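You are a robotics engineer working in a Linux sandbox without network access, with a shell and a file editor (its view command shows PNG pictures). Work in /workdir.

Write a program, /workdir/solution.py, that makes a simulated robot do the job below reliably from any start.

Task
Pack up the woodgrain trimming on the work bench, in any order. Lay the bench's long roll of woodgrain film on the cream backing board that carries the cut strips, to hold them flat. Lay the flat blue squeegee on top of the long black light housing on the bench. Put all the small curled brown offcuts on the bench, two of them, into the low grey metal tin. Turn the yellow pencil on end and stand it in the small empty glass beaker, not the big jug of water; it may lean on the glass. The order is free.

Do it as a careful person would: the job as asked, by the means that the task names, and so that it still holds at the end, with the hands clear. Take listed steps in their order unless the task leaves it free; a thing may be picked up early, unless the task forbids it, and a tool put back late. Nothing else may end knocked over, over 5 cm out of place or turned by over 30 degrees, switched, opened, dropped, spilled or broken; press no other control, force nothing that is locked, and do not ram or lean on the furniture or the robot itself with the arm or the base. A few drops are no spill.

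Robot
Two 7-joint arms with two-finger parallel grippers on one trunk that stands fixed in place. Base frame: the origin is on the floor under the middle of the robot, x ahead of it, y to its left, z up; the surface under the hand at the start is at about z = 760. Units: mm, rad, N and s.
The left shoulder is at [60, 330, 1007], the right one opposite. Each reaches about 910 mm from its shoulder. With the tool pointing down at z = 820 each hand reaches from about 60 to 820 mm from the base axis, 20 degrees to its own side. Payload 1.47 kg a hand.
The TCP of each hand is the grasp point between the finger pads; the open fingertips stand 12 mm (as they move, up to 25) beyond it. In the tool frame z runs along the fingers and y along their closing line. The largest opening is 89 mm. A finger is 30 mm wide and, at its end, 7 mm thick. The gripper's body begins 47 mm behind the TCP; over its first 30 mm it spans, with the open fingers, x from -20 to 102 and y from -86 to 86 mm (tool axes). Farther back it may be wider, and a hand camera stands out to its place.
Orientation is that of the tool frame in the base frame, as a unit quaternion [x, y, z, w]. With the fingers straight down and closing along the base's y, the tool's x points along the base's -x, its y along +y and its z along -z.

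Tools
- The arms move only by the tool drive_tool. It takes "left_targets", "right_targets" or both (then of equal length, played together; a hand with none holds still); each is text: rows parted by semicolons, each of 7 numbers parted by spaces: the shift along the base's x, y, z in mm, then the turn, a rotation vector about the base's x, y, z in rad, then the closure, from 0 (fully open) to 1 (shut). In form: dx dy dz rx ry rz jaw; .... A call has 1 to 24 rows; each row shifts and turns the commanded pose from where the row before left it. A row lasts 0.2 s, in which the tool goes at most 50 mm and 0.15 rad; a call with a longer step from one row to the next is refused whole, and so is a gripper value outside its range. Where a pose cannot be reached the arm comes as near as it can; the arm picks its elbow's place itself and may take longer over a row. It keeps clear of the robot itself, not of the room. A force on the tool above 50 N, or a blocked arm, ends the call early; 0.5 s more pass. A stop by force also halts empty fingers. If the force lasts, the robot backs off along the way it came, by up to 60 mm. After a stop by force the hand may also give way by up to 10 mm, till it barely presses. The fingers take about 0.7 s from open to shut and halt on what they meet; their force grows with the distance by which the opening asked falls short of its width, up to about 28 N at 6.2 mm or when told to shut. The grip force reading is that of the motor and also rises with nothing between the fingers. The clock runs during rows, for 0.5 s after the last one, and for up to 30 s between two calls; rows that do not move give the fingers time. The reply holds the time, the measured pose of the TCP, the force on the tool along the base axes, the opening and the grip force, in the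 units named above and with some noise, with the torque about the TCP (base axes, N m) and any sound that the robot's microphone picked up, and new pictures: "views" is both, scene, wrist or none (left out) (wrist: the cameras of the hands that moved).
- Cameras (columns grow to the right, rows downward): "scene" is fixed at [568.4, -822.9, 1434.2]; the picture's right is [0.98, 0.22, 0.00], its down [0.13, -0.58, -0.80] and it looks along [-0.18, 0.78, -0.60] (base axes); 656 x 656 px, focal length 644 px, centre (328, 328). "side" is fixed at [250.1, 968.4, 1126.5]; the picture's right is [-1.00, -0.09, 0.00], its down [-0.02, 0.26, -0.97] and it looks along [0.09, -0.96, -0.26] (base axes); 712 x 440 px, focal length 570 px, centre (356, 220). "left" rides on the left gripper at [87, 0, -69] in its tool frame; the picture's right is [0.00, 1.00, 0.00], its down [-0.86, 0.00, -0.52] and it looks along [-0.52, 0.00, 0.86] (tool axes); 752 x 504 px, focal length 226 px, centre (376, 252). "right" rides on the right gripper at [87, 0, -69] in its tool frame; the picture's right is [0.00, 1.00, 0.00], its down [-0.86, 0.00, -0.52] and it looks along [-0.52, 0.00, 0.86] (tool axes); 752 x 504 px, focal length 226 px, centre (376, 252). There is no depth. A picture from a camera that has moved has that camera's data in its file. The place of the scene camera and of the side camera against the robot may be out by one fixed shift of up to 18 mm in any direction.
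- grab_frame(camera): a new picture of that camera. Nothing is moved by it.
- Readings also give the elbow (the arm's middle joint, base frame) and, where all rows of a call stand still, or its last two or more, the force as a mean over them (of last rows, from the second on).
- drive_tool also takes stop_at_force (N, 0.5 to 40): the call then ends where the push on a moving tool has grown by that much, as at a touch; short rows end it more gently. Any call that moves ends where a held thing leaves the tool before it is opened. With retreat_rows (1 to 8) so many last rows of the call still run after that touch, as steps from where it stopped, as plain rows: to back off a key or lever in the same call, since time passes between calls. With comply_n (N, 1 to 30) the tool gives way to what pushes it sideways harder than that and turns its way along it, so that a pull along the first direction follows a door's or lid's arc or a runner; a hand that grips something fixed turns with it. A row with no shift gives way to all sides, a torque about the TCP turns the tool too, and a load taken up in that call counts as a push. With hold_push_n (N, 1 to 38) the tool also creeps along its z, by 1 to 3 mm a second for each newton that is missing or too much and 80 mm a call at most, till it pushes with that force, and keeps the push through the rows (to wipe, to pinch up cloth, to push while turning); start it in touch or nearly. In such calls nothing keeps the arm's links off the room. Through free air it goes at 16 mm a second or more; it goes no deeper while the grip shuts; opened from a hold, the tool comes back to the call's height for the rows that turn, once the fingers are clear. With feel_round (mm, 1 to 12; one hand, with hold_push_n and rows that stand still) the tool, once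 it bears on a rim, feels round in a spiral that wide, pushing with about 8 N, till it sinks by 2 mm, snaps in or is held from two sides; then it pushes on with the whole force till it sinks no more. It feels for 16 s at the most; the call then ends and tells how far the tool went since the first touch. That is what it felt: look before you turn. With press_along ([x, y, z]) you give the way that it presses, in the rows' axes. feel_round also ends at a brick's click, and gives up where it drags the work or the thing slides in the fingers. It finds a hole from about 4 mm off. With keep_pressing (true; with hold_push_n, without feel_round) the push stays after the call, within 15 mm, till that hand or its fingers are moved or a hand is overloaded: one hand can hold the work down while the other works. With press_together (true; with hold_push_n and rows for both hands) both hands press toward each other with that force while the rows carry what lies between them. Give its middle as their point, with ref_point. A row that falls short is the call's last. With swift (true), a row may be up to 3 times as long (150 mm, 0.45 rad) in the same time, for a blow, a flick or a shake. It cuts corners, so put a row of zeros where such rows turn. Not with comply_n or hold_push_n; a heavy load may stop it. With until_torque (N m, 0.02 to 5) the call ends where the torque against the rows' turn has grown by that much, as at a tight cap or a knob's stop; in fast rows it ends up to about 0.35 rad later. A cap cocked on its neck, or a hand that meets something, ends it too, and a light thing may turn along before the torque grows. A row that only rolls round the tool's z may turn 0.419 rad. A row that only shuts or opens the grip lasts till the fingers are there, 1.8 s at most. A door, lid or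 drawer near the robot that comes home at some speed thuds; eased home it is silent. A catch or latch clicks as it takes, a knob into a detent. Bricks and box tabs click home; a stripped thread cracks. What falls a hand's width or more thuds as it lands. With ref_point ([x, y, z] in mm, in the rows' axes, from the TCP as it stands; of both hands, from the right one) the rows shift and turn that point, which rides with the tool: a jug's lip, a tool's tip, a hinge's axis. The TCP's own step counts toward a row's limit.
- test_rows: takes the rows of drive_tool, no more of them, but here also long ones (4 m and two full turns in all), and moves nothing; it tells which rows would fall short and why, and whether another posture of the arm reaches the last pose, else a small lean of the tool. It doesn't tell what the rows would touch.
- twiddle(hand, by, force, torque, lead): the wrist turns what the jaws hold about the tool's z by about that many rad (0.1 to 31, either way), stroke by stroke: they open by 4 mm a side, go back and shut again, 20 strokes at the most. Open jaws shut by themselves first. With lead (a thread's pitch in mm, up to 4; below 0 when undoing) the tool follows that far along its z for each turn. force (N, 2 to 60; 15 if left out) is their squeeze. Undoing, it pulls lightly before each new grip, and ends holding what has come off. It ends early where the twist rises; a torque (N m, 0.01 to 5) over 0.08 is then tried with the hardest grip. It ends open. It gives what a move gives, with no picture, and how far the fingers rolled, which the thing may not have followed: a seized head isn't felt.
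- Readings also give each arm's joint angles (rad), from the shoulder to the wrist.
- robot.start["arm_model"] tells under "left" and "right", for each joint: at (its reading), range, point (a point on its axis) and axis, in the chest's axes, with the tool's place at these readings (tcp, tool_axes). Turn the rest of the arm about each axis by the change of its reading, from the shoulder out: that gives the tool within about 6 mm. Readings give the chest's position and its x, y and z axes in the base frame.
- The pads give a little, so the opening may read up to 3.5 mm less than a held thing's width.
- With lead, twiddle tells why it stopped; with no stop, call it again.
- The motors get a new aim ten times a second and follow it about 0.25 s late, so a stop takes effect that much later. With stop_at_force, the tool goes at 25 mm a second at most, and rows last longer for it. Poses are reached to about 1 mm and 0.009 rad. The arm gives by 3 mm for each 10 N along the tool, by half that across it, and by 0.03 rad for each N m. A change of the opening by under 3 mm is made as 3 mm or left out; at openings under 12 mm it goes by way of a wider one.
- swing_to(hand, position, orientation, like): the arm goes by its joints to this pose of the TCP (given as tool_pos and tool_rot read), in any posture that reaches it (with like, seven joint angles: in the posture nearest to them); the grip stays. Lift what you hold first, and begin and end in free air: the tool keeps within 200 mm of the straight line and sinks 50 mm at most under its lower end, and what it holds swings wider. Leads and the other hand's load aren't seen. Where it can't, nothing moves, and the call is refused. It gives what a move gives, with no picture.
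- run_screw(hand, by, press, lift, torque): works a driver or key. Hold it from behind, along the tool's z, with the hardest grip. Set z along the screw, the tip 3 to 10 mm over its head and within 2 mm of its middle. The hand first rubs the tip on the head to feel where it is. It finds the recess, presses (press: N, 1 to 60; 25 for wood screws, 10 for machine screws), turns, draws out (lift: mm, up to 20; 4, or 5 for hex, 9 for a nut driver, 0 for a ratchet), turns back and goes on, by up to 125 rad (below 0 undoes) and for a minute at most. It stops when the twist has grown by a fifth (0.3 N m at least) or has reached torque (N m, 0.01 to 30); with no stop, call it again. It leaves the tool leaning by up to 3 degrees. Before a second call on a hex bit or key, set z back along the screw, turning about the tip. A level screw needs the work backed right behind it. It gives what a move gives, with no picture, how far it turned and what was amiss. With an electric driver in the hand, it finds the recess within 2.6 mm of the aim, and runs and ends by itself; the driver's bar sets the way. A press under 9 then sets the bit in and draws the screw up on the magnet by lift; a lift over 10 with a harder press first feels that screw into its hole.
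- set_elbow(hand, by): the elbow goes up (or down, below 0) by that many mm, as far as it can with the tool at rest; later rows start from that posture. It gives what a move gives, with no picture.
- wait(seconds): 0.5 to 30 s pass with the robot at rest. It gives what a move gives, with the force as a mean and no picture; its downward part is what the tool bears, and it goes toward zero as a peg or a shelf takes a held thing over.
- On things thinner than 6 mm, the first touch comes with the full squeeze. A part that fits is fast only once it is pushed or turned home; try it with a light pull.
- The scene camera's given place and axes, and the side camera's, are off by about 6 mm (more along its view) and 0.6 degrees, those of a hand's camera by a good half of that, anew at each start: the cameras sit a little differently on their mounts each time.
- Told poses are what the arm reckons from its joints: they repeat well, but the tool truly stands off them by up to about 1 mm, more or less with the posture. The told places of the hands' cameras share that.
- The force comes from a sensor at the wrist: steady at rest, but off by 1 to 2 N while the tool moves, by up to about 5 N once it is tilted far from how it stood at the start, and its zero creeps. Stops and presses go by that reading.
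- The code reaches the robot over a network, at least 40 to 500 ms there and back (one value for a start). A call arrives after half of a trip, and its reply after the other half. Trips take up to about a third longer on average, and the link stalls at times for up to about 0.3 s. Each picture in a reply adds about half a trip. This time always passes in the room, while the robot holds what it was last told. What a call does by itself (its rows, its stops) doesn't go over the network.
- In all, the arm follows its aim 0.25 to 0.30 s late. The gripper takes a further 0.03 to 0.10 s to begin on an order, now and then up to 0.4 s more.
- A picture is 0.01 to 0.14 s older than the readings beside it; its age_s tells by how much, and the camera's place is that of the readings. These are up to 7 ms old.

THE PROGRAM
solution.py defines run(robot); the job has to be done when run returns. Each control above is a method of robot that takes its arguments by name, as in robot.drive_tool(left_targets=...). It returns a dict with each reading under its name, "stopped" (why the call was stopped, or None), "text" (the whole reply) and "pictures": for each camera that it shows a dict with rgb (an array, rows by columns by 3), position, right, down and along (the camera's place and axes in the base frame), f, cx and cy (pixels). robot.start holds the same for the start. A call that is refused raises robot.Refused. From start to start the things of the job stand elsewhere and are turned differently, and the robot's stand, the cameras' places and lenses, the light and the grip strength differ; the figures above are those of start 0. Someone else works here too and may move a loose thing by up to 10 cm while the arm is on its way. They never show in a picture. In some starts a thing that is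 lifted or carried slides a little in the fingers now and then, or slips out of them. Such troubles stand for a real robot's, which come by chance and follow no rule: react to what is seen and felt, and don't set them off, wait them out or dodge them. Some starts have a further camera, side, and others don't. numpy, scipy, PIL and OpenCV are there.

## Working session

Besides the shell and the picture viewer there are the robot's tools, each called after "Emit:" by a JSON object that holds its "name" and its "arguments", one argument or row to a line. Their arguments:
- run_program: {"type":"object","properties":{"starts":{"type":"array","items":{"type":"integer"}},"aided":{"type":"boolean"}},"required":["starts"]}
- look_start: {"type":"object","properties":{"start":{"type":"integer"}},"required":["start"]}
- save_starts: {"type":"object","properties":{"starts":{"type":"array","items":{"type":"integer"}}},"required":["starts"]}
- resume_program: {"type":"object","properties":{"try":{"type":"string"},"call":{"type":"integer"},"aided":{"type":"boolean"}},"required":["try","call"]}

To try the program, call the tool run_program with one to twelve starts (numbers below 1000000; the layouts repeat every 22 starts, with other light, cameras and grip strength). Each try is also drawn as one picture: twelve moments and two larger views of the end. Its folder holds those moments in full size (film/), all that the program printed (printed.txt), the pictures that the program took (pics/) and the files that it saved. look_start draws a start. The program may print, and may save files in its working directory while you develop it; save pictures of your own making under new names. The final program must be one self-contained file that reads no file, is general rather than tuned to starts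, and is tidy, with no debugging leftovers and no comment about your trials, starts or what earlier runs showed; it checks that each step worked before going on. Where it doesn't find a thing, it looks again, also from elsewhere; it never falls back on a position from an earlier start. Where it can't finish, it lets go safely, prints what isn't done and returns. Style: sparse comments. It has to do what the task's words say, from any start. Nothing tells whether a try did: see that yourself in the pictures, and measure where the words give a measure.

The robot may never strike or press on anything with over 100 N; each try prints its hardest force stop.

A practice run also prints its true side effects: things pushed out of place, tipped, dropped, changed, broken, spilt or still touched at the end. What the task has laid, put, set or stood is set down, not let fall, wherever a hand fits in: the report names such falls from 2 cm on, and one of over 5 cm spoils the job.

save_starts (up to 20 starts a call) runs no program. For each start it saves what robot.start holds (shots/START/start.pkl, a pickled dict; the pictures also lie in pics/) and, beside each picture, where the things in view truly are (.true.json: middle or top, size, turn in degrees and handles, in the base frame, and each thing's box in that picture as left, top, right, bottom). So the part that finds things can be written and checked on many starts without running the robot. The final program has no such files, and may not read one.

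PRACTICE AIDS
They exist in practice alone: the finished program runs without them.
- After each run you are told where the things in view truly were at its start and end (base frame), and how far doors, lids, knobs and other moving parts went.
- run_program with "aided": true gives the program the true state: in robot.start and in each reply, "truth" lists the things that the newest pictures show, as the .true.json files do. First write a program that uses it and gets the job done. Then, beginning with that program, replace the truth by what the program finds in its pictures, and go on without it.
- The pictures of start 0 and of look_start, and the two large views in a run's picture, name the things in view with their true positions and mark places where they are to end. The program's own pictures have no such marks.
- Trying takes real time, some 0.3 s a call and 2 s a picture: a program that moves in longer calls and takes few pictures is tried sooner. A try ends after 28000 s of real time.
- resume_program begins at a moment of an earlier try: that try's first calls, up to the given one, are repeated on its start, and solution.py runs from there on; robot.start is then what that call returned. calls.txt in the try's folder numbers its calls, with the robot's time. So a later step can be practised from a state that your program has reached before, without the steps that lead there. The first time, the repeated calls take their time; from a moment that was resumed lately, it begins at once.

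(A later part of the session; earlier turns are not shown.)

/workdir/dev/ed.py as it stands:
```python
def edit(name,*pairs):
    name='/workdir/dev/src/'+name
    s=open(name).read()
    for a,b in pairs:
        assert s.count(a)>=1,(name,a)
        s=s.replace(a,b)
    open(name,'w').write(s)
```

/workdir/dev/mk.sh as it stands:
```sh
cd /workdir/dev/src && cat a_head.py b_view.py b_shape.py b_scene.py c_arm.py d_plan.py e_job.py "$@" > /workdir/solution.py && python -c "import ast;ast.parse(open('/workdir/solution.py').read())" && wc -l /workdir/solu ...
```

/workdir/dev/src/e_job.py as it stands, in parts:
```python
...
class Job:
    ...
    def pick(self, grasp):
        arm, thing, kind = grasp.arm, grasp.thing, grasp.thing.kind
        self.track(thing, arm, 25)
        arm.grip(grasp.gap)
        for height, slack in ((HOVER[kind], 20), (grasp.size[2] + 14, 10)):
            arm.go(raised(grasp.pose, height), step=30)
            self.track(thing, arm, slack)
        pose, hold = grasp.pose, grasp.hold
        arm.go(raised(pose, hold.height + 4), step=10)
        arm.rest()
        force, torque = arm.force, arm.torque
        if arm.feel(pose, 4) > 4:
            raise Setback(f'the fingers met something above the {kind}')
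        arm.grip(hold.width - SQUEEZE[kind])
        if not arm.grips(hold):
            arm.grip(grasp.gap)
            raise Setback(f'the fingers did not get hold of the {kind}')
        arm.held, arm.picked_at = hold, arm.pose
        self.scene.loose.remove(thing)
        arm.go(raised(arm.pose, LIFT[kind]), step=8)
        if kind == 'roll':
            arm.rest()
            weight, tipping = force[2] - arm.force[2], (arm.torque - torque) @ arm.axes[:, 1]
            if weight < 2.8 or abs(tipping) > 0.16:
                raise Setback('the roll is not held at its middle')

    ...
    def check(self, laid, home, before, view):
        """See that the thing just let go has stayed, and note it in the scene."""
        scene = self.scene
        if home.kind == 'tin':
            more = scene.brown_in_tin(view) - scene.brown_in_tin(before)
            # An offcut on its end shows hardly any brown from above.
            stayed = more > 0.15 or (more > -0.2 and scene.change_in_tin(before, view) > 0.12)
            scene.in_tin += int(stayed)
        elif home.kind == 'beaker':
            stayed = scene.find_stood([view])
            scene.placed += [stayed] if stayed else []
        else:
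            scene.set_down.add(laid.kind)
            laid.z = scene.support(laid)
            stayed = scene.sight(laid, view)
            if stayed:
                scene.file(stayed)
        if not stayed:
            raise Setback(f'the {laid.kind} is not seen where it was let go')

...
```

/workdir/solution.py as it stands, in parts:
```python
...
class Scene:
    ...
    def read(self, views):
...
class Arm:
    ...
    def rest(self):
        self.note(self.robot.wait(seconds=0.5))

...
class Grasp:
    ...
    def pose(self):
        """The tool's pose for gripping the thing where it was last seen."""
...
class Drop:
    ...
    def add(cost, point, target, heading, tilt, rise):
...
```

Emit:
{"name": "resume_program", "arguments": {
  "try": "022_start1115",
  "call": 119,
  "aided": true
}}

```text
start 1115: the program ran to its end; ended at 962 s after 349 calls; force stops 0; side effects: none; picture: runs/023_start1115/film.png
truly, at the start (base frame, mm): roll of teak film middle [464.0, 120.0, 794.0], turned -90.0 degrees; waxed backing board middle [600.0, 70.0, 762.0], turned -90.0 degrees; felt-edged squeegee middle [440.0, 444.0, 768.0], turned 119.0 degrees; bare light housing middle [854.0, 57.0, 785.0], turned -71.0 degrees; curled offcut middle [323.0, 476.0, 768.0], turned -95.0 degrees; scrap tin middle [369.0, -321.0, 785.0], turned -154.0 degrees; curled offcut middle [407.0, -12.0, 768.0], turned 167.0 degrees; pencil middle [334.0, 92.0, 764.0], turned -21.0 degrees; lab beaker middle [334.0, -19.0, 807.0], turned 158.0 degrees; short woodgrain strip middle [568.0, -67.0, 764.0], turned -90.0 degrees; narrow woodgrain strip middle [537.0, 70.0, 764.0], turned -90.0 degrees; long woodgrain strip middle [602.0, 70.0, 764.0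], turned -90.0 degrees; short woodgrain strip middle [568.0, 207.0, 764.0], turned -90.0 degrees; wide woodgrain strip middle [648.0, 70.0, 764.0], turned -90.0 degrees
truly, at the end (base frame, mm): roll of teak film middle [611.0, 94.0, 784.0], turned -90.0 degrees; waxed backing board middle [600.0, 70.0, 762.0], turned -90.0 degrees; felt-edged squeegee middle [842.0, 96.0, 817.0], turned 162.0 degrees; bare light housing middle [854.0, 57.0, 785.0], turned -71.0 degrees; curled offcut middle [371.0, -328.0, 772.0], turned -153.0 degrees; scrap tin middle [369.0, -321.0, 785.0], turned -154.0 degrees; curled offcut middle [391.0, -317.0, 772.0], turned 21.0 degrees; pencil middle [318.0, -27.0, 837.0], turned 40.0 degrees; lab beaker middle [334.0, -19.0, 807.0], turned 158.0 degrees; short woodgrain strip middle [568.0, 207.0, 764.0], turned -90.0 degrees; yellow duster middle [625.0, 476.0, 761.0], its own corners [[519.0, 576.0, 761.0], [521.0, 382.0, 762.0], [718.0, 383.0, 764.0], [717.0, 577.0, 762.0]], 100% lying open; measuring jug middle [600.0, -525.0, 832.0], turned -90.0 degrees; left bench drawer middle [437.0, 297.0, 628.0], slid to 0.0 (shut 0.0, open 320.0); narrow woodgrain strip middle [537.0, 70.0, 764.0], turned -90.0 degrees
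truly, parts that move: middle bench drawer slides from 0 (shut) to 320 (open) mm: 0 at the start, 0 to 0 on the way, 0 at the end; kitchen scale tare button slides from 0 (shut) to 2 (open) mm: -0 at the start, -0 to -0 on the way, -0 at the end; left bench drawer slides from 0 (shut) to 320 (open) mm: 0 at the start, 0 to 0 on the way, 0 at the end; glass cleaner trigger turns from 0 (shut) to 20 (open) degrees: -0 at the start, -0 to -0 on the way, -0 at the end; right bench drawer slides from 0 (shut) to 320 (open) mm: 0 at the start, 0 to 0 on the way, 0 at the end
Trying again: the squeegee slipped out of the fingers.
Trying again: the fingers met something above the roll.
Trying again: the fingers met something above the roll.
Trying again: the roll is not held at its middle.
Trying again: the roll has been moved.
Trying again: the roll has been moved.
Trying again: the roll has been moved.
Trying again: the roll has been moved.
Not done: the roll is not seen set down at the board.
```

```bash
cd /workdir; grep "sight roll\|DBG read\|Trying\|| roll\|DBG feel None\|DBG feel roll" runs/023_start1115/trace.txt | sed 's/.*DBG read.*\(ro([^)]*)\|ROL([^)]*)\).*/read \1/; s/.*| roll/TRUE/; s/# DBG //' | cut -c1-70 | sed -n 1,62p | paste - - ; grep -n "grab_frame" runs/023_start1115/trace.txt | head -0; grep -B1 "sight roll" runs/023_start1115/trace.txt | grep -o "pic[0-9]*" | tr '\n' ' '
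```

```text
read ro(599,51,269 q26)	feel None -0.3
# Trying again: the squeegee slipped out of the fingers.	read ro(599,51,269 q22)
feel None 0.6	sight roll (599,51,270 q43) shift 1.1
sight roll (601,51,270 q45) shift 2.8	sight roll (601,51,270 q37) shift 0.0
TRUE [590.0, 94.0, 786.0] y-89.0 t72 rel[-43, 10, 28]	feel None 18.1
# Trying again: the fingers met something above the roll.	read ro(599,51,269 q22)
sight roll (599,51,270 q41) shift 0.5	sight roll (602,51,270 q43) shift 3.3
sight roll (604,51,270 q38) shift 2.0	TRUE [594.0, 94.0, 785.0] y-89.0 t79 rel[-44, 9, 29]
feel None 18.4	# Trying again: the fingers met something above the roll.
read ro(604,51,270 q20)	sight roll (599,51,269 q33) shift 6.1
sight roll (601,51,269 q44) shift 2.0	sight roll (601,51,271 q50) shift 1.3
feel None -0.3	TRUE [610.0, 94.0, 784.0] y-89.0 t80 rel[43, 10, 12]
TRUE [611.0, 95.0, 826.0] y-89.0 t84 rel[43, 11, 13]	# Trying again: the roll is not held at its middle.
TRUE [612.0, 95.0, 787.0] y-89.0 t83 rel[43, 10, 13]	feel roll 4.2
TRUE [611.0, 94.0, 784.0] y-90.0 t80 rel[42, 10, 13]	read ro(625,57,270 q20)
sight roll (601,57,270 q25) shift 24.0	sight roll (629,58,271 q32) shift 28.6
# Trying again: the roll has been moved.	read ro(627,58,270 q21)
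sight roll (602,58,270 q25) shift 25.0	sight roll (627,58,270 q33) shift 25.0
# Trying again: the roll has been moved.	read ro(627,58,270 q21)
sight roll (628,58,270 q50) shift 1.0	sight roll (605,58,270 q30) shift 23.0
# Trying again: the roll has been moved.	read ro(626,58,270 q21)
sight roll (628,58,271 q37) shift 2.5	sight roll (629,58,271 q27) shift 1.0
sight roll (607,58,270 q30) shift 22.5	# Trying again: the roll has been moved.
read ro(627,58,270 q19)	feel None 0.8
feel None -0.6	feel None 0.6
read ro(628,58,270 q21)	
pic22 pic23 pic24 pic31 pic32 pic33 pic40 pic41 pic42 pic49 pic50 pic57 pic58 pic65 pic66 pic73 pic74 pic75 
```

```bash
cd /workdir/dev; cat > e1.py <<'EOF'
from ed import edit
edit('e_job.py',
("""            scene.set_down.add(laid.kind)
""",""),
("""        self.scene.loose.remove(thing)
""",
"""        self.scene.loose.remove(thing)
        self.scene.set_down.discard(kind)
"""),
("""        arm.rest()
        away = arm.pose.copy()
""",
"""        self.scene.set_down.add(kind)
        arm.rest()
        away = arm.pose.copy()
"""))
EOF
python e1.py; sh mk.sh; cp ../solution.py final_v2.py; diff final_v1.py final_v2.py | grep -c '^[<>]'; grep -c "DBG\|pickle\|open(" ../solution.py; awk 'length>120' ../solution.py | wc -l
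```

```text
1243 /workdir/solution.py
16
0
0
```

Emit:
{"name": "run_program", "arguments": {
  "starts": [2215,2216,2213,2219,2221,2200,2202,2205,2209,2212]
}}

```text
start 2215: the program ran to its end; ended at 333 s after 195 calls; force stops 0; side effects: none; picture: runs/024_start2215/film.png
truly, at the start (base frame, mm): roll of teak film middle [464.0, 120.0, 794.0], turned -90.0 degrees; waxed backing board middle [600.0, 70.0, 762.0], turned -90.0 degrees; felt-edged squeegee middle [439.0, 444.0, 768.0], turned 119.0 degrees; bare light housing middle [854.0, 57.0, 785.0], turned -71.0 degrees; curled offcut middle [323.0, 476.0, 768.0], turned -95.0 degrees; scrap tin middle [369.0, -321.0, 785.0], turned -154.0 degrees; curled offcut middle [407.0, -12.0, 768.0], turned 167.0 degrees; pencil middle [334.0, 92.0, 764.0], turned -21.0 degrees; lab beaker middle [334.0, -19.0, 807.0], turned 158.0 degrees; short woodgrain strip middle [568.0, 207.0, 764.0], turned -90.0 degrees; short woodgrain strip middle [568.0, -67.0, 764.0], turned -90.0 degrees; narrow woodgrain strip middle [537.0, 70.0, 764.0], turned -90.0 degrees; long woodgrain strip middle [602.0, 70.0, 764.0], turned -90.0 degrees
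truly, at the end (base frame, mm): roll of teak film middle [600.0, 66.0, 800.0], turned -90.0 degrees; waxed backing board middle [600.0, 70.0, 762.0], turned -90.0 degrees; felt-edged squeegee middle [842.0, 97.0, 817.0], turned 160.0 degrees; bare light housing middle [854.0, 57.0, 785.0], turned -71.0 degrees; curled offcut middle [367.0, -324.0, 772.0], turned -156.0 degrees; scrap tin middle [369.0, -321.0, 785.0], turned -154.0 degrees; curled offcut middle [388.0, -319.0, 772.0], turned -169.0 degrees; pencil middle [318.0, -28.0, 838.0], turned 42.0 degrees; lab beaker middle [334.0, -19.0, 807.0], turned 158.0 degrees; short woodgrain strip middle [568.0, 207.0, 764.0], turned -90.0 degrees; yellow duster middle [625.0, 476.0, 761.0], its own corners [[519.0, 576.0, 761.0], [521.0, 382.0, 762.0], [718.0, 383.0, 764.0], [717.0, 577.0, 762.0]], 100% lying open; measuring jug middle [600.0, -525.0, 832.0], turned -90.0 degrees; narrow woodgrain strip middle [537.0, 70.0, 764.0], turned -90.0 degrees
truly, parts that move: middle bench drawer slides from 0 (shut) to 320 (open) mm: 0 at the start, 0 to 0 on the way, 0 at the end; left bench drawer slides from 0 (shut) to 320 (open) mm: 0 at the start, 0 to 0 on the way, 0 at the end; glass cleaner trigger turns from 0 (shut) to 20 (open) degrees: -0 at the start, -0 to -0 on the way, -0 at the end; right bench drawer slides from 0 (shut) to 320 (open) mm: 0 at the start, 0 to 0 on the way, 0 at the end
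Trying again: the roll slipped out of the fingers.
Done: the roll, the squeegee, both offcuts and the pencil are put away.

start 2216: the program ran to its end; ended at 314 s after 165 calls; force stops 0; side effects: none; picture: runs/024_start2216/film.png
truly, at the start (base frame, mm): roll of teak film middle [399.0, 227.0, 794.0], turned 90.0 degrees; waxed backing board middle [550.0, 70.0, 762.0], turned -90.0 degrees; felt-edged squeegee middle [297.0, 359.0, 768.0], turned -159.0 degrees; bare light housing middle [724.0, 70.0, 785.0], turned -90.0 degrees; curled offcut middle [261.0, 453.0, 768.0], turned 19.0 degrees; scrap tin middle [397.0, -84.0, 785.0], turned 71.0 degrees; curled offcut middle [279.0, 270.0, 768.0], turned -49.0 degrees; pencil middle [347.0, 163.0, 764.0], turned -87.0 degrees; lab beaker middle [278.0, -382.0, 807.0], turned -29.0 degrees; narrow woodgrain strip middle [487.0, 70.0, 764.0], turned -90.0 degrees; short woodgrain strip middle [518.0, -67.0, 764.0], turned -90.0 degrees; long woodgrain strip middle [552.0, 70.0, 764.0], turned -90.0 degrees; short woodgrain strip middle [518.0, 207.0, 764.0], turned -90.0 degrees
truly, at the end (base frame, mm): roll of teak film middle [552.0, 72.0, 800.0], turned 90.0 degrees; waxed backing board middle [550.0, 70.0, 762.0], turned -90.0 degrees; felt-edged squeegee middle [724.0, 68.0, 817.0], turned -149.0 degrees; bare light housing middle [724.0, 70.0, 785.0], turned -90.0 degrees; curled offcut middle [401.0, -84.0, 772.0], turned 11.0 degrees; scrap tin middle [397.0, -84.0, 785.0], turned 71.0 degrees; curled offcut middle [387.0, -90.0, 781.0], turned -77.0 degrees; pencil middle [276.0, -400.0, 839.0], turned -104.0 degrees; lab beaker middle [278.0, -382.0,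 807.0], turned -29.0 degrees; short woodgrain strip middle [518.0, 207.0, 764.0], turned -90.0 degrees; yellow duster middle [575.0, 476.0, 761.0], its own corners [[469.0, 576.0, 761.0], [471.0, 382.0, 762.0], [668.0, 383.0, 764.0], [667.0, 577.0, 762.0]], 100% lying open; measuring jug middle [550.0, -525.0, 832.0], turned -90.0 degrees; kitchen scale tare button middle [504.0, -825.0, 779.0], slid to -0.0 (shut 0.0, open 2.0); narrow woodgrain strip middle [487.0, 70.0, 764.0], turned -90.0 degrees; kitchen scale middle [590.0, -770.0, 769.0], turned -90.0 degrees
truly, parts that move: kitchen scale tare button slides from 0 (shut) to 2 (open) mm: -0 at the start, -0 to -0 on the way, -0 at the end
Done: the roll, the squeegee, both offcuts and the pencil are put away.

start 2213: the program ran to its end; ended at 284 s after 164 calls; force stops 0; side effects: none; picture: runs/024_start2213/film.png
truly, at the start (base frame, mm): roll of teak film middle [414.0, 170.0, 794.0], turned -90.0 degrees; waxed backing board middle [550.0, 120.0, 762.0], turned -90.0 degrees; felt-edged squeegee middle [372.0, 572.0, 768.0], turned 115.0 degrees; bare light housing middle [724.0, 120.0, 785.0], turned -90.0 degrees; curled offcut middle [314.0, 99.0, 768.0], turned 26.0 degrees; scrap tin middle [400.0, -140.0, 785.0], turned -90.0 degrees; curled offcut middle [372.0, 417.0, 768.0], turned 86.0 degrees; pencil middle [251.0, 115.0, 764.0], turned 70.0 degrees; lab beaker middle [279.0, -224.0, 807.0], turned -136.0 degrees; short woodgrain strip middle [518.0, -17.0, 764.0], turned -90.0 degrees; narrow woodgrain strip middle [487.0, 120.0, 764.0], turned -90.0 degrees; long woodgrain strip middle [552.0, 120.0, 764.0], turned -90.0 degrees; short woodgrain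 strip middle [518.0, 257.0, 764.0], turned -90.0 degrees; wide woodgrain strip middle [598.0, 120.0, 764.0], turned -90.0 degrees
truly, at the end (base frame, mm): roll of teak film middle [549.0, 122.0, 800.0], turned -90.0 degrees; waxed backing board middle [550.0, 120.0, 762.0], turned -90.0 degrees; felt-edged squeegee middle [724.0, 118.0, 817.0], turned 90.0 degrees; bare light housing middle [724.0, 120.0, 785.0], turned -90.0 degrees; curled offcut middle [379.0, -152.0, 772.0], turned -152.0 degrees; scrap tin middle [400.0, -140.0, 785.0], turned -90.0 degrees; curled offcut middle [404.0, -136.0, 772.0], turned 66.0 degrees; pencil middle [268.0, -238.0, 838.0], turned 60.0 degrees; lab beaker middle [279.0, -224.0, 807.0], turned -136.0 degrees; short woodgrain strip middle [518.0, 257.0, 764.0], turned -90.0 degrees; yellow duster middle [575.0, 526.0, 761.0], its own corners [[469.0, 626.0, 761.0], [471.0, 432.0, 762.0], [668.0, 433.0, 764.0], [667.0, 627.0, 762.0]], 100% lying open; narrow woodgrain strip middle [487.0, 120.0, 764.0], turned -90.0 degrees; measuring jug middle [550.0, -475.0, 832.0], turned -90.0 degrees; long woodgrain strip middle [552.0, 120.0, 764.0], turned -90.0 degrees; kitchen scale middle [590.0, -720.0, 769.0], turned -90.0 degrees; wide woodgrain strip middle [598.0, 120.0, 764.0], turned -90.0 degrees
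Done: the roll, the squeegee, both offcuts and the pencil are put away.

start 2219: the program ran to its end; ended at 270 s after 174 calls; force stops 0; side effects: none; picture: runs/024_start2219/film.png
truly, at the start (base frame, mm): roll of teak film middle [414.0, 70.0, 794.0], turned -90.0 degrees; waxed backing board middle [550.0, 20.0, 762.0], turned -90.0 degrees; felt-edged squeegee middle [298.0, 364.0, 768.0], turned 97.0 degrees; bare light housing middle [724.0, 20.0, 785.0], turned -90.0 degrees; curled offcut middle [331.0, -49.0, 768.0], turned -134.0 degrees; scrap tin middle [417.0, -365.0, 785.0], turned -84.0 degrees; curled offcut middle [273.0, 78.0, 768.0], turned -58.0 degrees; pencil middle [263.0, -99.0, 764.0], turned 178.0 degrees; lab beaker middle [299.0, -344.0, 807.0], turned 138.0 degrees; short woodgrain strip middle [518.0, 157.0, 764.0], turned -90.0 degrees; narrow woodgrain strip middle [487.0, 20.0, 764.0], turned -90.0 degrees; long woodgrain strip middle [552.0, 20.0, 764.0], turned -90.0 degrees; short woodgrain strip middle [518.0, -117.0, 764.0], turned -90.0 degrees; wide woodgrain strip middle [598.0, 20.0, 764.0], turned -90.0 degrees
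truly, at the end (base frame, mm): roll of teak film middle [550.0, 22.0, 800.0], turned -90.0 degrees; waxed backing board middle [550.0, 20.0, 762.0], turned -90.0 degrees; felt-edged squeegee middle [725.0, 21.0, 817.0], turned 155.0 degrees; bare light housing middle [724.0, 20.0, 785.0], turned -90.0 degrees; curled offcut middle [421.0, -367.0, 772.0], turned -126.0 degrees; scrap tin middle [417.0, -365.0, 785.0], turned -84.0 degrees; curled offcut middle [438.0, -345.0, 780.0], turned 31.0 degrees; pencil middle [285.0, -355.0, 839.0], turned -131.0 degrees; lab beaker middle [299.0, -344.0, 807.0], turned 138.0 degrees; short woodgrain strip middle [518.0, -117.0, 764.0], turned -90.0 degrees; narrow woodgrain strip middle [487.0, 20.0, 764.0], turned -90.0 degrees; teaspoon middle [550.0, -440.0, 767.0], turned -12.0 degrees; long woodgrain strip middle [552.0, 20.0, 764.0], turned -90.0 degrees; measuring jug middle [550.0, -575.0, 832.0], turned -90.0 degrees; wide woodgrain strip middle [598.0, 20.0, 764.0], turned -90.0 degrees
truly, parts that move: kitchen scale tare button slides from 0 (shut) to 2 (open) mm: -0 at the start, -0 to -0 on the way, -0 at the end
Trying again: the squeegee has been moved.
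Done: the roll, the squeegee, both offcuts and the pencil are put away.

start 2221: the program ran to its end; ended at 582 s after 284 calls; force stops 0; side effects: none; picture: runs/024_start2221/film.png
truly, at the start (base frame, mm): roll of teak film middle [464.0, 120.0, 794.0], turned -90.0 degrees; waxed backing board middle [600.0, 70.0, 762.0], turned -90.0 degrees; felt-edged squeegee middle [375.0, 525.0, 768.0], turned -157.0 degrees; bare light housing middle [774.0, 89.0, 785.0], turned 93.0 degrees; curled offcut middle [394.0, 256.0, 768.0], turned -100.0 degrees; scrap tin middle [459.0, -288.0, 785.0], turned 167.0 degrees; curled offcut middle [366.0, 120.0, 768.0], turned -54.0 degrees; pencil middle [287.0, 3.0, 764.0], turned -99.0 degrees; lab beaker middle [334.0, -337.0, 807.0], turned 10.0 degrees; short woodgrain strip middle [568.0, -67.0, 764.0], turned -90.0 degrees; narrow woodgrain strip middle [537.0, 70.0, 764.0], turned -90.0 degrees; long woodgrain strip middle [602.0, 70.0, 764.0], turned -90.0 degrees; wide woodgrain strip middle [648.0, 70.0, 764.0], turned -90.0 degrees
truly, at the end (base frame, mm): roll of teak film middle [598.0, 60.0, 800.0], turned -90.0 degrees; waxed backing board middle [600.0, 70.0, 762.0], turned -90.0 degrees; felt-edged squeegee middle [772.0, 84.0, 817.0], turned -176.0 degrees; bare light housing middle [775.0, 89.0, 785.0], turned 93.0 degrees; curled offcut middle [465.0, -291.0, 772.0], turned -82.0 degrees; scrap tin middle [459.0, -288.0, 785.0], turned 167.0 degrees; curled offcut middle [451.0, -273.0, 772.0], turned -69.0 degrees; pencil middle [331.0, -354.0, 839.0], turned -102.0 degrees; lab beaker middle [334.0, -337.0, 807.0], turned 10.0 degrees; short woodgrain strip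 middle [567.0, 207.0, 764.0], turned -90.0 degrees; yellow duster middle [625.0, 476.0, 761.0], its own corners [[519.0, 576.0, 761.0], [521.0, 382.0, 762.0], [718.0, 383.0, 764.0], [717.0, 577.0, 762.0]], 100% lying open; measuring jug middle [600.0, -525.0, 832.0], turned -90.0 degrees; narrow woodgrain strip middle [537.0, 70.0, 764.0], turned -90.0 degrees
Trying again: the squeegee slipped out of the fingers.
Trying again: the squeegee slipped out of the fingers.
Trying again: the roll has been moved.
Trying again: the offcut slipped out of the fingers.
Done: the roll, the squeegee, both offcuts and the pencil are put away.

start 2200: the program ran to its end; ended at 324 s after 178 calls; force stops 0; side effects: none; picture: runs/024_start2200/film.png
truly, at the start (base frame, mm): roll of teak film middle [403.0, 154.0, 794.0], turned 85.0 degrees; waxed backing board middle [550.0, 70.0, 762.0], turned -90.0 degrees; felt-edged squeegee middle [280.0, 374.0, 768.0], turned -171.0 degrees; bare light housing middle [724.0, 70.0, 785.0], turned -90.0 degrees; curled offcut middle [248.0, 73.0, 768.0], turned 134.0 degrees; scrap tin middle [509.0, -279.0, 785.0], turned -126.0 degrees; curled offcut middle [246.0, -62.0, 768.0], turned -127.0 degrees; pencil middle [290.0, 0.0, 764.0], turned -90.0 degrees; lab beaker middle [252.0, -331.0, 807.0], turned 50.0 degrees; short woodgrain strip middle [518.0, -67.0, 764.0], turned -90.0 degrees; short woodgrain strip middle [518.0, 207.0, 764.0], turned -90.0 degrees; narrow woodgrain strip middle [487.0, 70.0, 764.0], turned -90.0 degrees; long woodgrain strip middle [552.0, 70.0, 764.0], turned -90.0 degrees; wide woodgrain strip middle [598.0, 70.0, 764.0], turned -90.0 degrees
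truly, at the end (base frame, mm): roll of teak film middle [553.0, 76.0, 800.0], turned 90.0 degrees; waxed backing board middle [550.0, 70.0, 762.0], turned -90.0 degrees; felt-edged squeegee middle [725.0, 71.0, 817.0], turned 0.0 degrees; bare light housing middle [724.0, 70.0, 785.0], turned -90.0 degrees; curled offcut middle [494.0, -290.0, 781.0], turned 152.0 degrees; scrap tin middle [509.0, -279.0, 785.0], turned -126.0 degrees; curled offcut middle [510.0, -279.0, 772.0], turned -114.0 degrees; pencil middle [244.0, -346.0, 838.0], turned -112.0 degrees; lab beaker middle [252.0, -331.0, 807.0], turned 50.0 degrees; short woodgrain strip middle [518.0, 207.0, 764.0], turned -90.0 degrees; yellow duster middle [575.0, 476.0, 761.0], its own corners [[469.0, 576.0, 761.0], [471.0, 382.0, 762.0], [668.0, 383.0, 764.0], [667.0, 577.0, 762.0]], 100% lying open; measuring jug middle [550.0, -525.0, 832.0], turned -90.0 degrees; kitchen scale tare button middle [504.0, -825.0, 779.0], slid to -0.0 (shut 0.0, open 2.0); left bench drawer middle [387.0, 297.0, 628.0], slid to 0.0 (shut 0.0, open 320.0); narrow woodgrain strip middle [487.0, 70.0, 764.0], turned -90.0 degrees; kitchen scale middle [590.0, -770.0, 769.0], turned -90.0 degrees
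truly, parts that move: middle bench drawer slides from 0 (shut) to 320 (open) mm: 0 at the start, 0 to 0 on the way, 0 at the end; left bench drawer slides from 0 (shut) to 320 (open) mm: 0 at the start, 0 to 0 on the way, 0 at the end; conditioner pump slides from 0 (shut) to 13 (open) mm: -0 at the start, -0 to -0 on the way, -0 at the end; kitchen scale tare button slides from 0 (shut) to 2 (open) mm: -0 at the start, -0 to -0 on the way, -0 at the end
Done: the roll, the squeegee, both offcuts and the pencil are put away.

start 2202: the program ran to its end; ended at 279 s after 166 calls; force stops 0; side effects: none; picture: runs/024_start2202/film.png
truly, at the start (base frame, mm): roll of teak film middle [414.0, 120.0, 794.0], turned -90.0 degrees; waxed backing board middle [550.0, 70.0, 762.0], turned -90.0 degrees; felt-edged squeegee middle [412.0, 527.0, 768.0], turned -10.0 degrees; bare light housing middle [819.0, 29.0, 785.0], turned 71.0 degrees; curled offcut middle [370.0, 383.0, 768.0], turned 21.0 degrees; scrap tin middle [389.0, -364.0, 785.0], turned -56.0 degrees; curled offcut middle [283.0, 262.0, 768.0], turned -56.0 degrees; pencil middle [325.0, -43.0, 764.0], turned 56.0 degrees; lab beaker middle [242.0, -252.0, 807.0], turned 28.0 degrees; short woodgrain strip middle [518.0, -67.0, 764.0], turned -90.0 degrees; narrow woodgrain strip middle [487.0, 70.0, 764.0], turned -90.0 degrees; long woodgrain strip middle [552.0, 70.0, 764.0], turned -90.0 degrees; wide woodgrain strip middle [598.0, 70.0, 764.0], turned -90.0 degrees; short woodgrain strip middle [518.0, 207.0, 764.0], turned -90.0 degrees
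truly, at the end (base frame, mm): roll of teak film middle [548.0, 64.0, 800.0], turned -90.0 degrees; waxed backing board middle [550.0, 70.0, 762.0], turned -90.0 degrees; felt-edged squeegee middle [819.0, 25.0, 817.0], turned -18.0 degrees; bare light housing middle [819.0, 29.0, 785.0], turned 71.0 degrees; curled offcut middle [390.0, -374.0, 772.0], turned 23.0 degrees; scrap tin middle [389.0, -364.0, 785.0], turned -56.0 degrees; curled offcut middle [413.0, -352.0, 780.0], turned -64.0 degrees; pencil middle [228.0, -260.0, 836.0], turned 31.0 degrees; lab beaker middle [242.0, -252.0, 807.0], turned 28.0 degrees; short woodgrain strip middle [518.0, -67.0, 764.0], turned -90.0 degrees; teaspoon middle [550.0, -390.0, 767.0], turned -12.0 degrees; measuring jug middle [550.0, -525.0, 832.0], turned -90.0 degrees; narrow woodgrain strip middle [487.0, 70.0, 764.0], turned -90.0 degrees
truly, parts that move: glass cleaner trigger turns from 0 (shut) to 20 (open) degrees: -0 at the start, -0 to -0 on the way, -0 at the end
Done: the roll, the squeegee, both offcuts and the pencil are put away.

start 2205: the program ran to its end; ended at 300 s after 175 calls; force stops 0; side effects: none; picture: runs/024_start2205/film.png
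truly, at the start (base frame, mm): roll of teak film middle [389.0, 150.0, 794.0], turned -91.0 degrees; waxed backing board middle [550.0, 20.0, 762.0], turned -90.0 degrees; felt-edged squeegee middle [239.0, 262.0, 768.0], turned 3.0 degrees; bare light housing middle [786.0, 4.0, 785.0], turned -100.0 degrees; curled offcut middle [291.0, 403.0, 768.0], turned 121.0 degrees; scrap tin middle [336.0, -219.0, 785.0], turned -107.0 degrees; curled offcut middle [453.0, -78.0, 768.0], turned -95.0 degrees; pencil middle [283.0, 45.0, 764.0], turned 59.0 degrees; lab beaker middle [261.0, -367.0, 807.0], turned 155.0 degrees; short woodgrain strip middle [518.0, -117.0, 764.0], turned -90.0 degrees; narrow woodgrain strip middle [487.0, 20.0, 764.0], turned -90.0 degrees; long woodgrain strip middle [552.0, 20.0, 764.0], turned -90.0 degrees; short woodgrain strip middle [518.0, 157.0, 764.0], turned -90.0 degrees; wide woodgrain strip middle [598.0, 20.0, 764.0], turned -90.0 degrees
truly, at the end (base frame, mm): roll of teak film middle [549.0, 14.0, 800.0], turned -90.0 degrees; waxed backing board middle [550.0, 19.0, 762.0], turned -90.0 degrees; felt-edged squeegee middle [773.0, -75.0, 817.0], turned 25.0 degrees; bare light housing middle [786.0, 4.0, 785.0], turned -100.0 degrees; curled offcut middle [337.0, -220.0, 772.0], turned 117.0 degrees; scrap tin middle [337.0, -221.0, 785.0], turned -107.0 degrees; curled offcut middle [325.0, -200.0, 772.0], turned 119.0 degrees; pencil middle [252.0, -381.0, 837.0], turned 65.0 degrees; lab beaker middle [261.0, -367.0, 807.0], turned 155.0 degrees; yellow duster middle [575.0, 426.0, 761.0], its own corners [[469.0, 526.0, 761.0], [471.0, 332.0, 762.0], [668.0, 333.0, 764.0], [667.0, 527.0, 762.0]], 100% lying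 open; measuring jug middle [550.0, -575.0, 832.0], turned -90.0 degrees; short woodgrain strip middle [518.0, 156.0, 764.0], turned -90.0 degrees; kitchen scale tare button middle [504.0, -875.0, 779.0], slid to -0.0 (shut 0.0, open 2.0); left bench drawer middle [387.0, 247.0, 628.0], slid to 0.0 (shut 0.0, open 320.0)
truly, parts that move: middle bench drawer slides from 0 (shut) to 320 (open) mm: 0 at the start, 0 to 0 on the way, 0 at the end; left bench drawer slides from 0 (shut) to 320 (open) mm: 0 at the start, 0 to 0 on the way, 0 at the end; kitchen scale tare button slides from 0 (shut) to 2 (open) mm: -0 at the start, -0 to -0 on the way, -0 at the end
Done: the roll, the squeegee, both offcuts and the pencil are put away.

start 2209: the program ran to its end; ended at 269 s after 164 calls; force stops 0; side effects: none; picture: runs/024_start2209/film.png
truly, at the start (base frame, mm): roll of teak film middle [414.0, 120.0, 794.0], turned -90.0 degrees; waxed backing board middle [550.0, 70.0, 762.0], turned -90.0 degrees; felt-edged squeegee middle [318.0, 311.0, 768.0], turned -80.0 degrees; bare light housing middle [776.0, 25.0, 785.0], turned 71.0 degrees; curled offcut middle [364.0, 441.0, 768.0], turned 54.0 degrees; scrap tin middle [277.0, -241.0, 785.0], turned 21.0 degrees; curled offcut middle [360.0, 199.0, 768.0], turned -151.0 degrees; pencil middle [266.0, -1.0, 764.0], turned 45.0 degrees; lab beaker middle [298.0, -366.0, 807.0], turned 130.0 degrees; short woodgrain strip middle [518.0, -67.0, 764.0], turned -90.0 degrees; short woodgrain strip middle [518.0, 207.0, 764.0], turned -90.0 degrees; narrow woodgrain strip middle [487.0, 70.0, 764.0], turned -90.0 degrees; long woodgrain strip middle [552.0, 70.0, 764.0], turned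 -90.0 degrees; wide woodgrain strip middle [598.0, 70.0, 764.0], turned -90.0 degrees
truly, at the end (base frame, mm): roll of teak film middle [547.0, 63.0, 800.0], turned -90.0 degrees; waxed backing board middle [550.0, 70.0, 762.0], turned -90.0 degrees; felt-edged squeegee middle [774.0, 26.0, 817.0], turned -19.0 degrees; bare light housing middle [776.0, 25.0, 785.0], turned 71.0 degrees; curled offcut middle [276.0, -243.0, 772.0], turned 51.0 degrees; scrap tin middle [277.0, -241.0, 785.0], turned 21.0 degrees; curled offcut middle [292.0, -222.0, 772.0], turned 48.0 degrees; pencil middle [291.0, -380.0, 837.0], turned 68.0 degrees; lab beaker middle [298.0, -366.0, 807.0], turned 130.0 degrees; short woodgrain strip middle [518.0, -67.0, 764.0], turned -90.0 degrees; teaspoon middle [550.0, -390.0, 767.0], turned -12.0 degrees; measuring jug middle [550.0, -525.0, 832.0], turned -90.0 degrees; narrow woodgrain strip middle [487.0, 70.0, 764.0], turned -90.0 degrees
Done: the roll, the squeegee, both offcuts and the pencil are put away.

start 2212: the program ran to its end; ended at 424 s after 223 calls; force stops 0; side effects: none; picture: runs/024_start2212/film.png
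truly, at the start (base frame, mm): roll of teak film middle [409.0, 233.0, 794.0], turned 94.0 degrees; waxed backing board middle [550.0, 70.0, 762.0], turned -90.0 degrees; felt-edged squeegee middle [293.0, 402.0, 768.0], turned -171.0 degrees; bare light housing middle [790.0, 57.0, 785.0], turned -102.0 degrees; curled offcut middle [244.0, 315.0, 768.0], turned 50.0 degrees; scrap tin middle [238.0, -107.0, 785.0], turned -14.0 degrees; curled offcut middle [335.0, -40.0, 768.0], turned 167.0 degrees; pencil middle [316.0, 115.0, 764.0], turned -80.0 degrees; lab beaker middle [274.0, -214.0, 807.0], turned -90.0 degrees; short woodgrain strip middle [518.0, -67.0, 764.0], turned -90.0 degrees; narrow woodgrain strip middle [487.0, 70.0, 764.0], turned -90.0 degrees; long woodgrain strip middle [552.0, 70.0, 764.0], turned -90.0 degrees; wide woodgrain strip middle [598.0, 70.0, 764.0], turned -90.0 degrees; short woodgrain strip middle [518.0, 207.0, 764.0], turned -90.0 degrees
truly, at the end (base frame, mm): roll of teak film middle [553.0, 67.0, 800.0], turned 90.0 degrees; waxed backing board middle [550.0, 70.0, 762.0], turned -90.0 degrees; felt-edged squeegee middle [791.0, 61.0, 817.0], turned -13.0 degrees; bare light housing middle [790.0, 57.0, 785.0], turned -102.0 degrees; curled offcut middle [237.0, -103.0, 772.0], turned 82.0 degrees; scrap tin middle [238.0, -107.0, 785.0], turned -14.0 degrees; curled offcut middle [223.0, -130.0, 780.0], turned 160.0 degrees; pencil middle [269.0, -232.0, 839.0], turned -113.0 degrees; lab beaker middle [274.0, -214.0, 807.0], turned -90.0 degrees; short woodgrain strip middle [518.0, 207.0, 764.0], turned -90.0 degrees; yellow duster middle [575.0, 476.0, 761.0], its own corners [[469.0, 576.0, 761.0], [471.0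, 382.0, 762.0], [668.0, 383.0, 764.0], [667.0, 577.0, 762.0]], 100% lying open; measuring jug middle [550.0, -525.0, 832.0], turned -90.0 degrees; kitchen scale tare button middle [504.0, -825.0, 779.0], slid to -0.0 (shut 0.0, open 2.0); narrow woodgrain strip middle [487.0, 70.0, 764.0], turned -90.0 degrees; kitchen scale middle [590.0, -770.0, 769.0], turned -90.0 degrees
truly, parts that move: kitchen scale tare button slides from 0 (shut) to 2 (open) mm: -0 at the start, -0 to -0 on the way, -0 at the end
Trying again: the squeegee has been moved.
Trying again: the squeegee slipped out of the fingers.
Trying again: the left arm did not arrive (stopped in row 1 (left hand): the held thing left the tool; the commanded pose is now the measured one).
Done: the roll, the squeegee, both offcuts and the pencil are put away.
```

```bash
cd /workdir; cmp solution.py runs/024_start2212/solution.py && echo "solution.py is the file that ran"; grep -n "^import\|^from\|print(" solution.py; tail -8 solution.py
```

```text
solution.py is the file that ran
7:import itertools
8:from collections import Counter
9:from dataclasses import dataclass, replace
11:import cv2
12:import numpy as np
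13:from scipy.optimize import least_squares
14:from scipy.spatial.transform import Rotation
1220:                print(f'Trying again: {reason}.')
1230:                    print(f'While clearing the {arm.name} hand: {reason}.')
1233:            print(f'Not done: the {kind} is not seen set down at the {HOME[kind]}.')
1235:            print('Done: the roll, the squeegee, both offcuts and the pencil are put away.')


def run(robot):
    job = Job(robot)
    try:
        job.work()
    finally:
        job.finish()
```

```bash
cd /workdir && cmp solution.py dev/final_v2.py && echo identical && wc -l solution.py && python3 -c "import ast;ast.parse(open('solution.py').read());print('parses')" && grep -nE "open\(|pickle|truth|DBG|imread|np\.load" solution.py | head
```

```text
identical
1243 solution.py
parses
```

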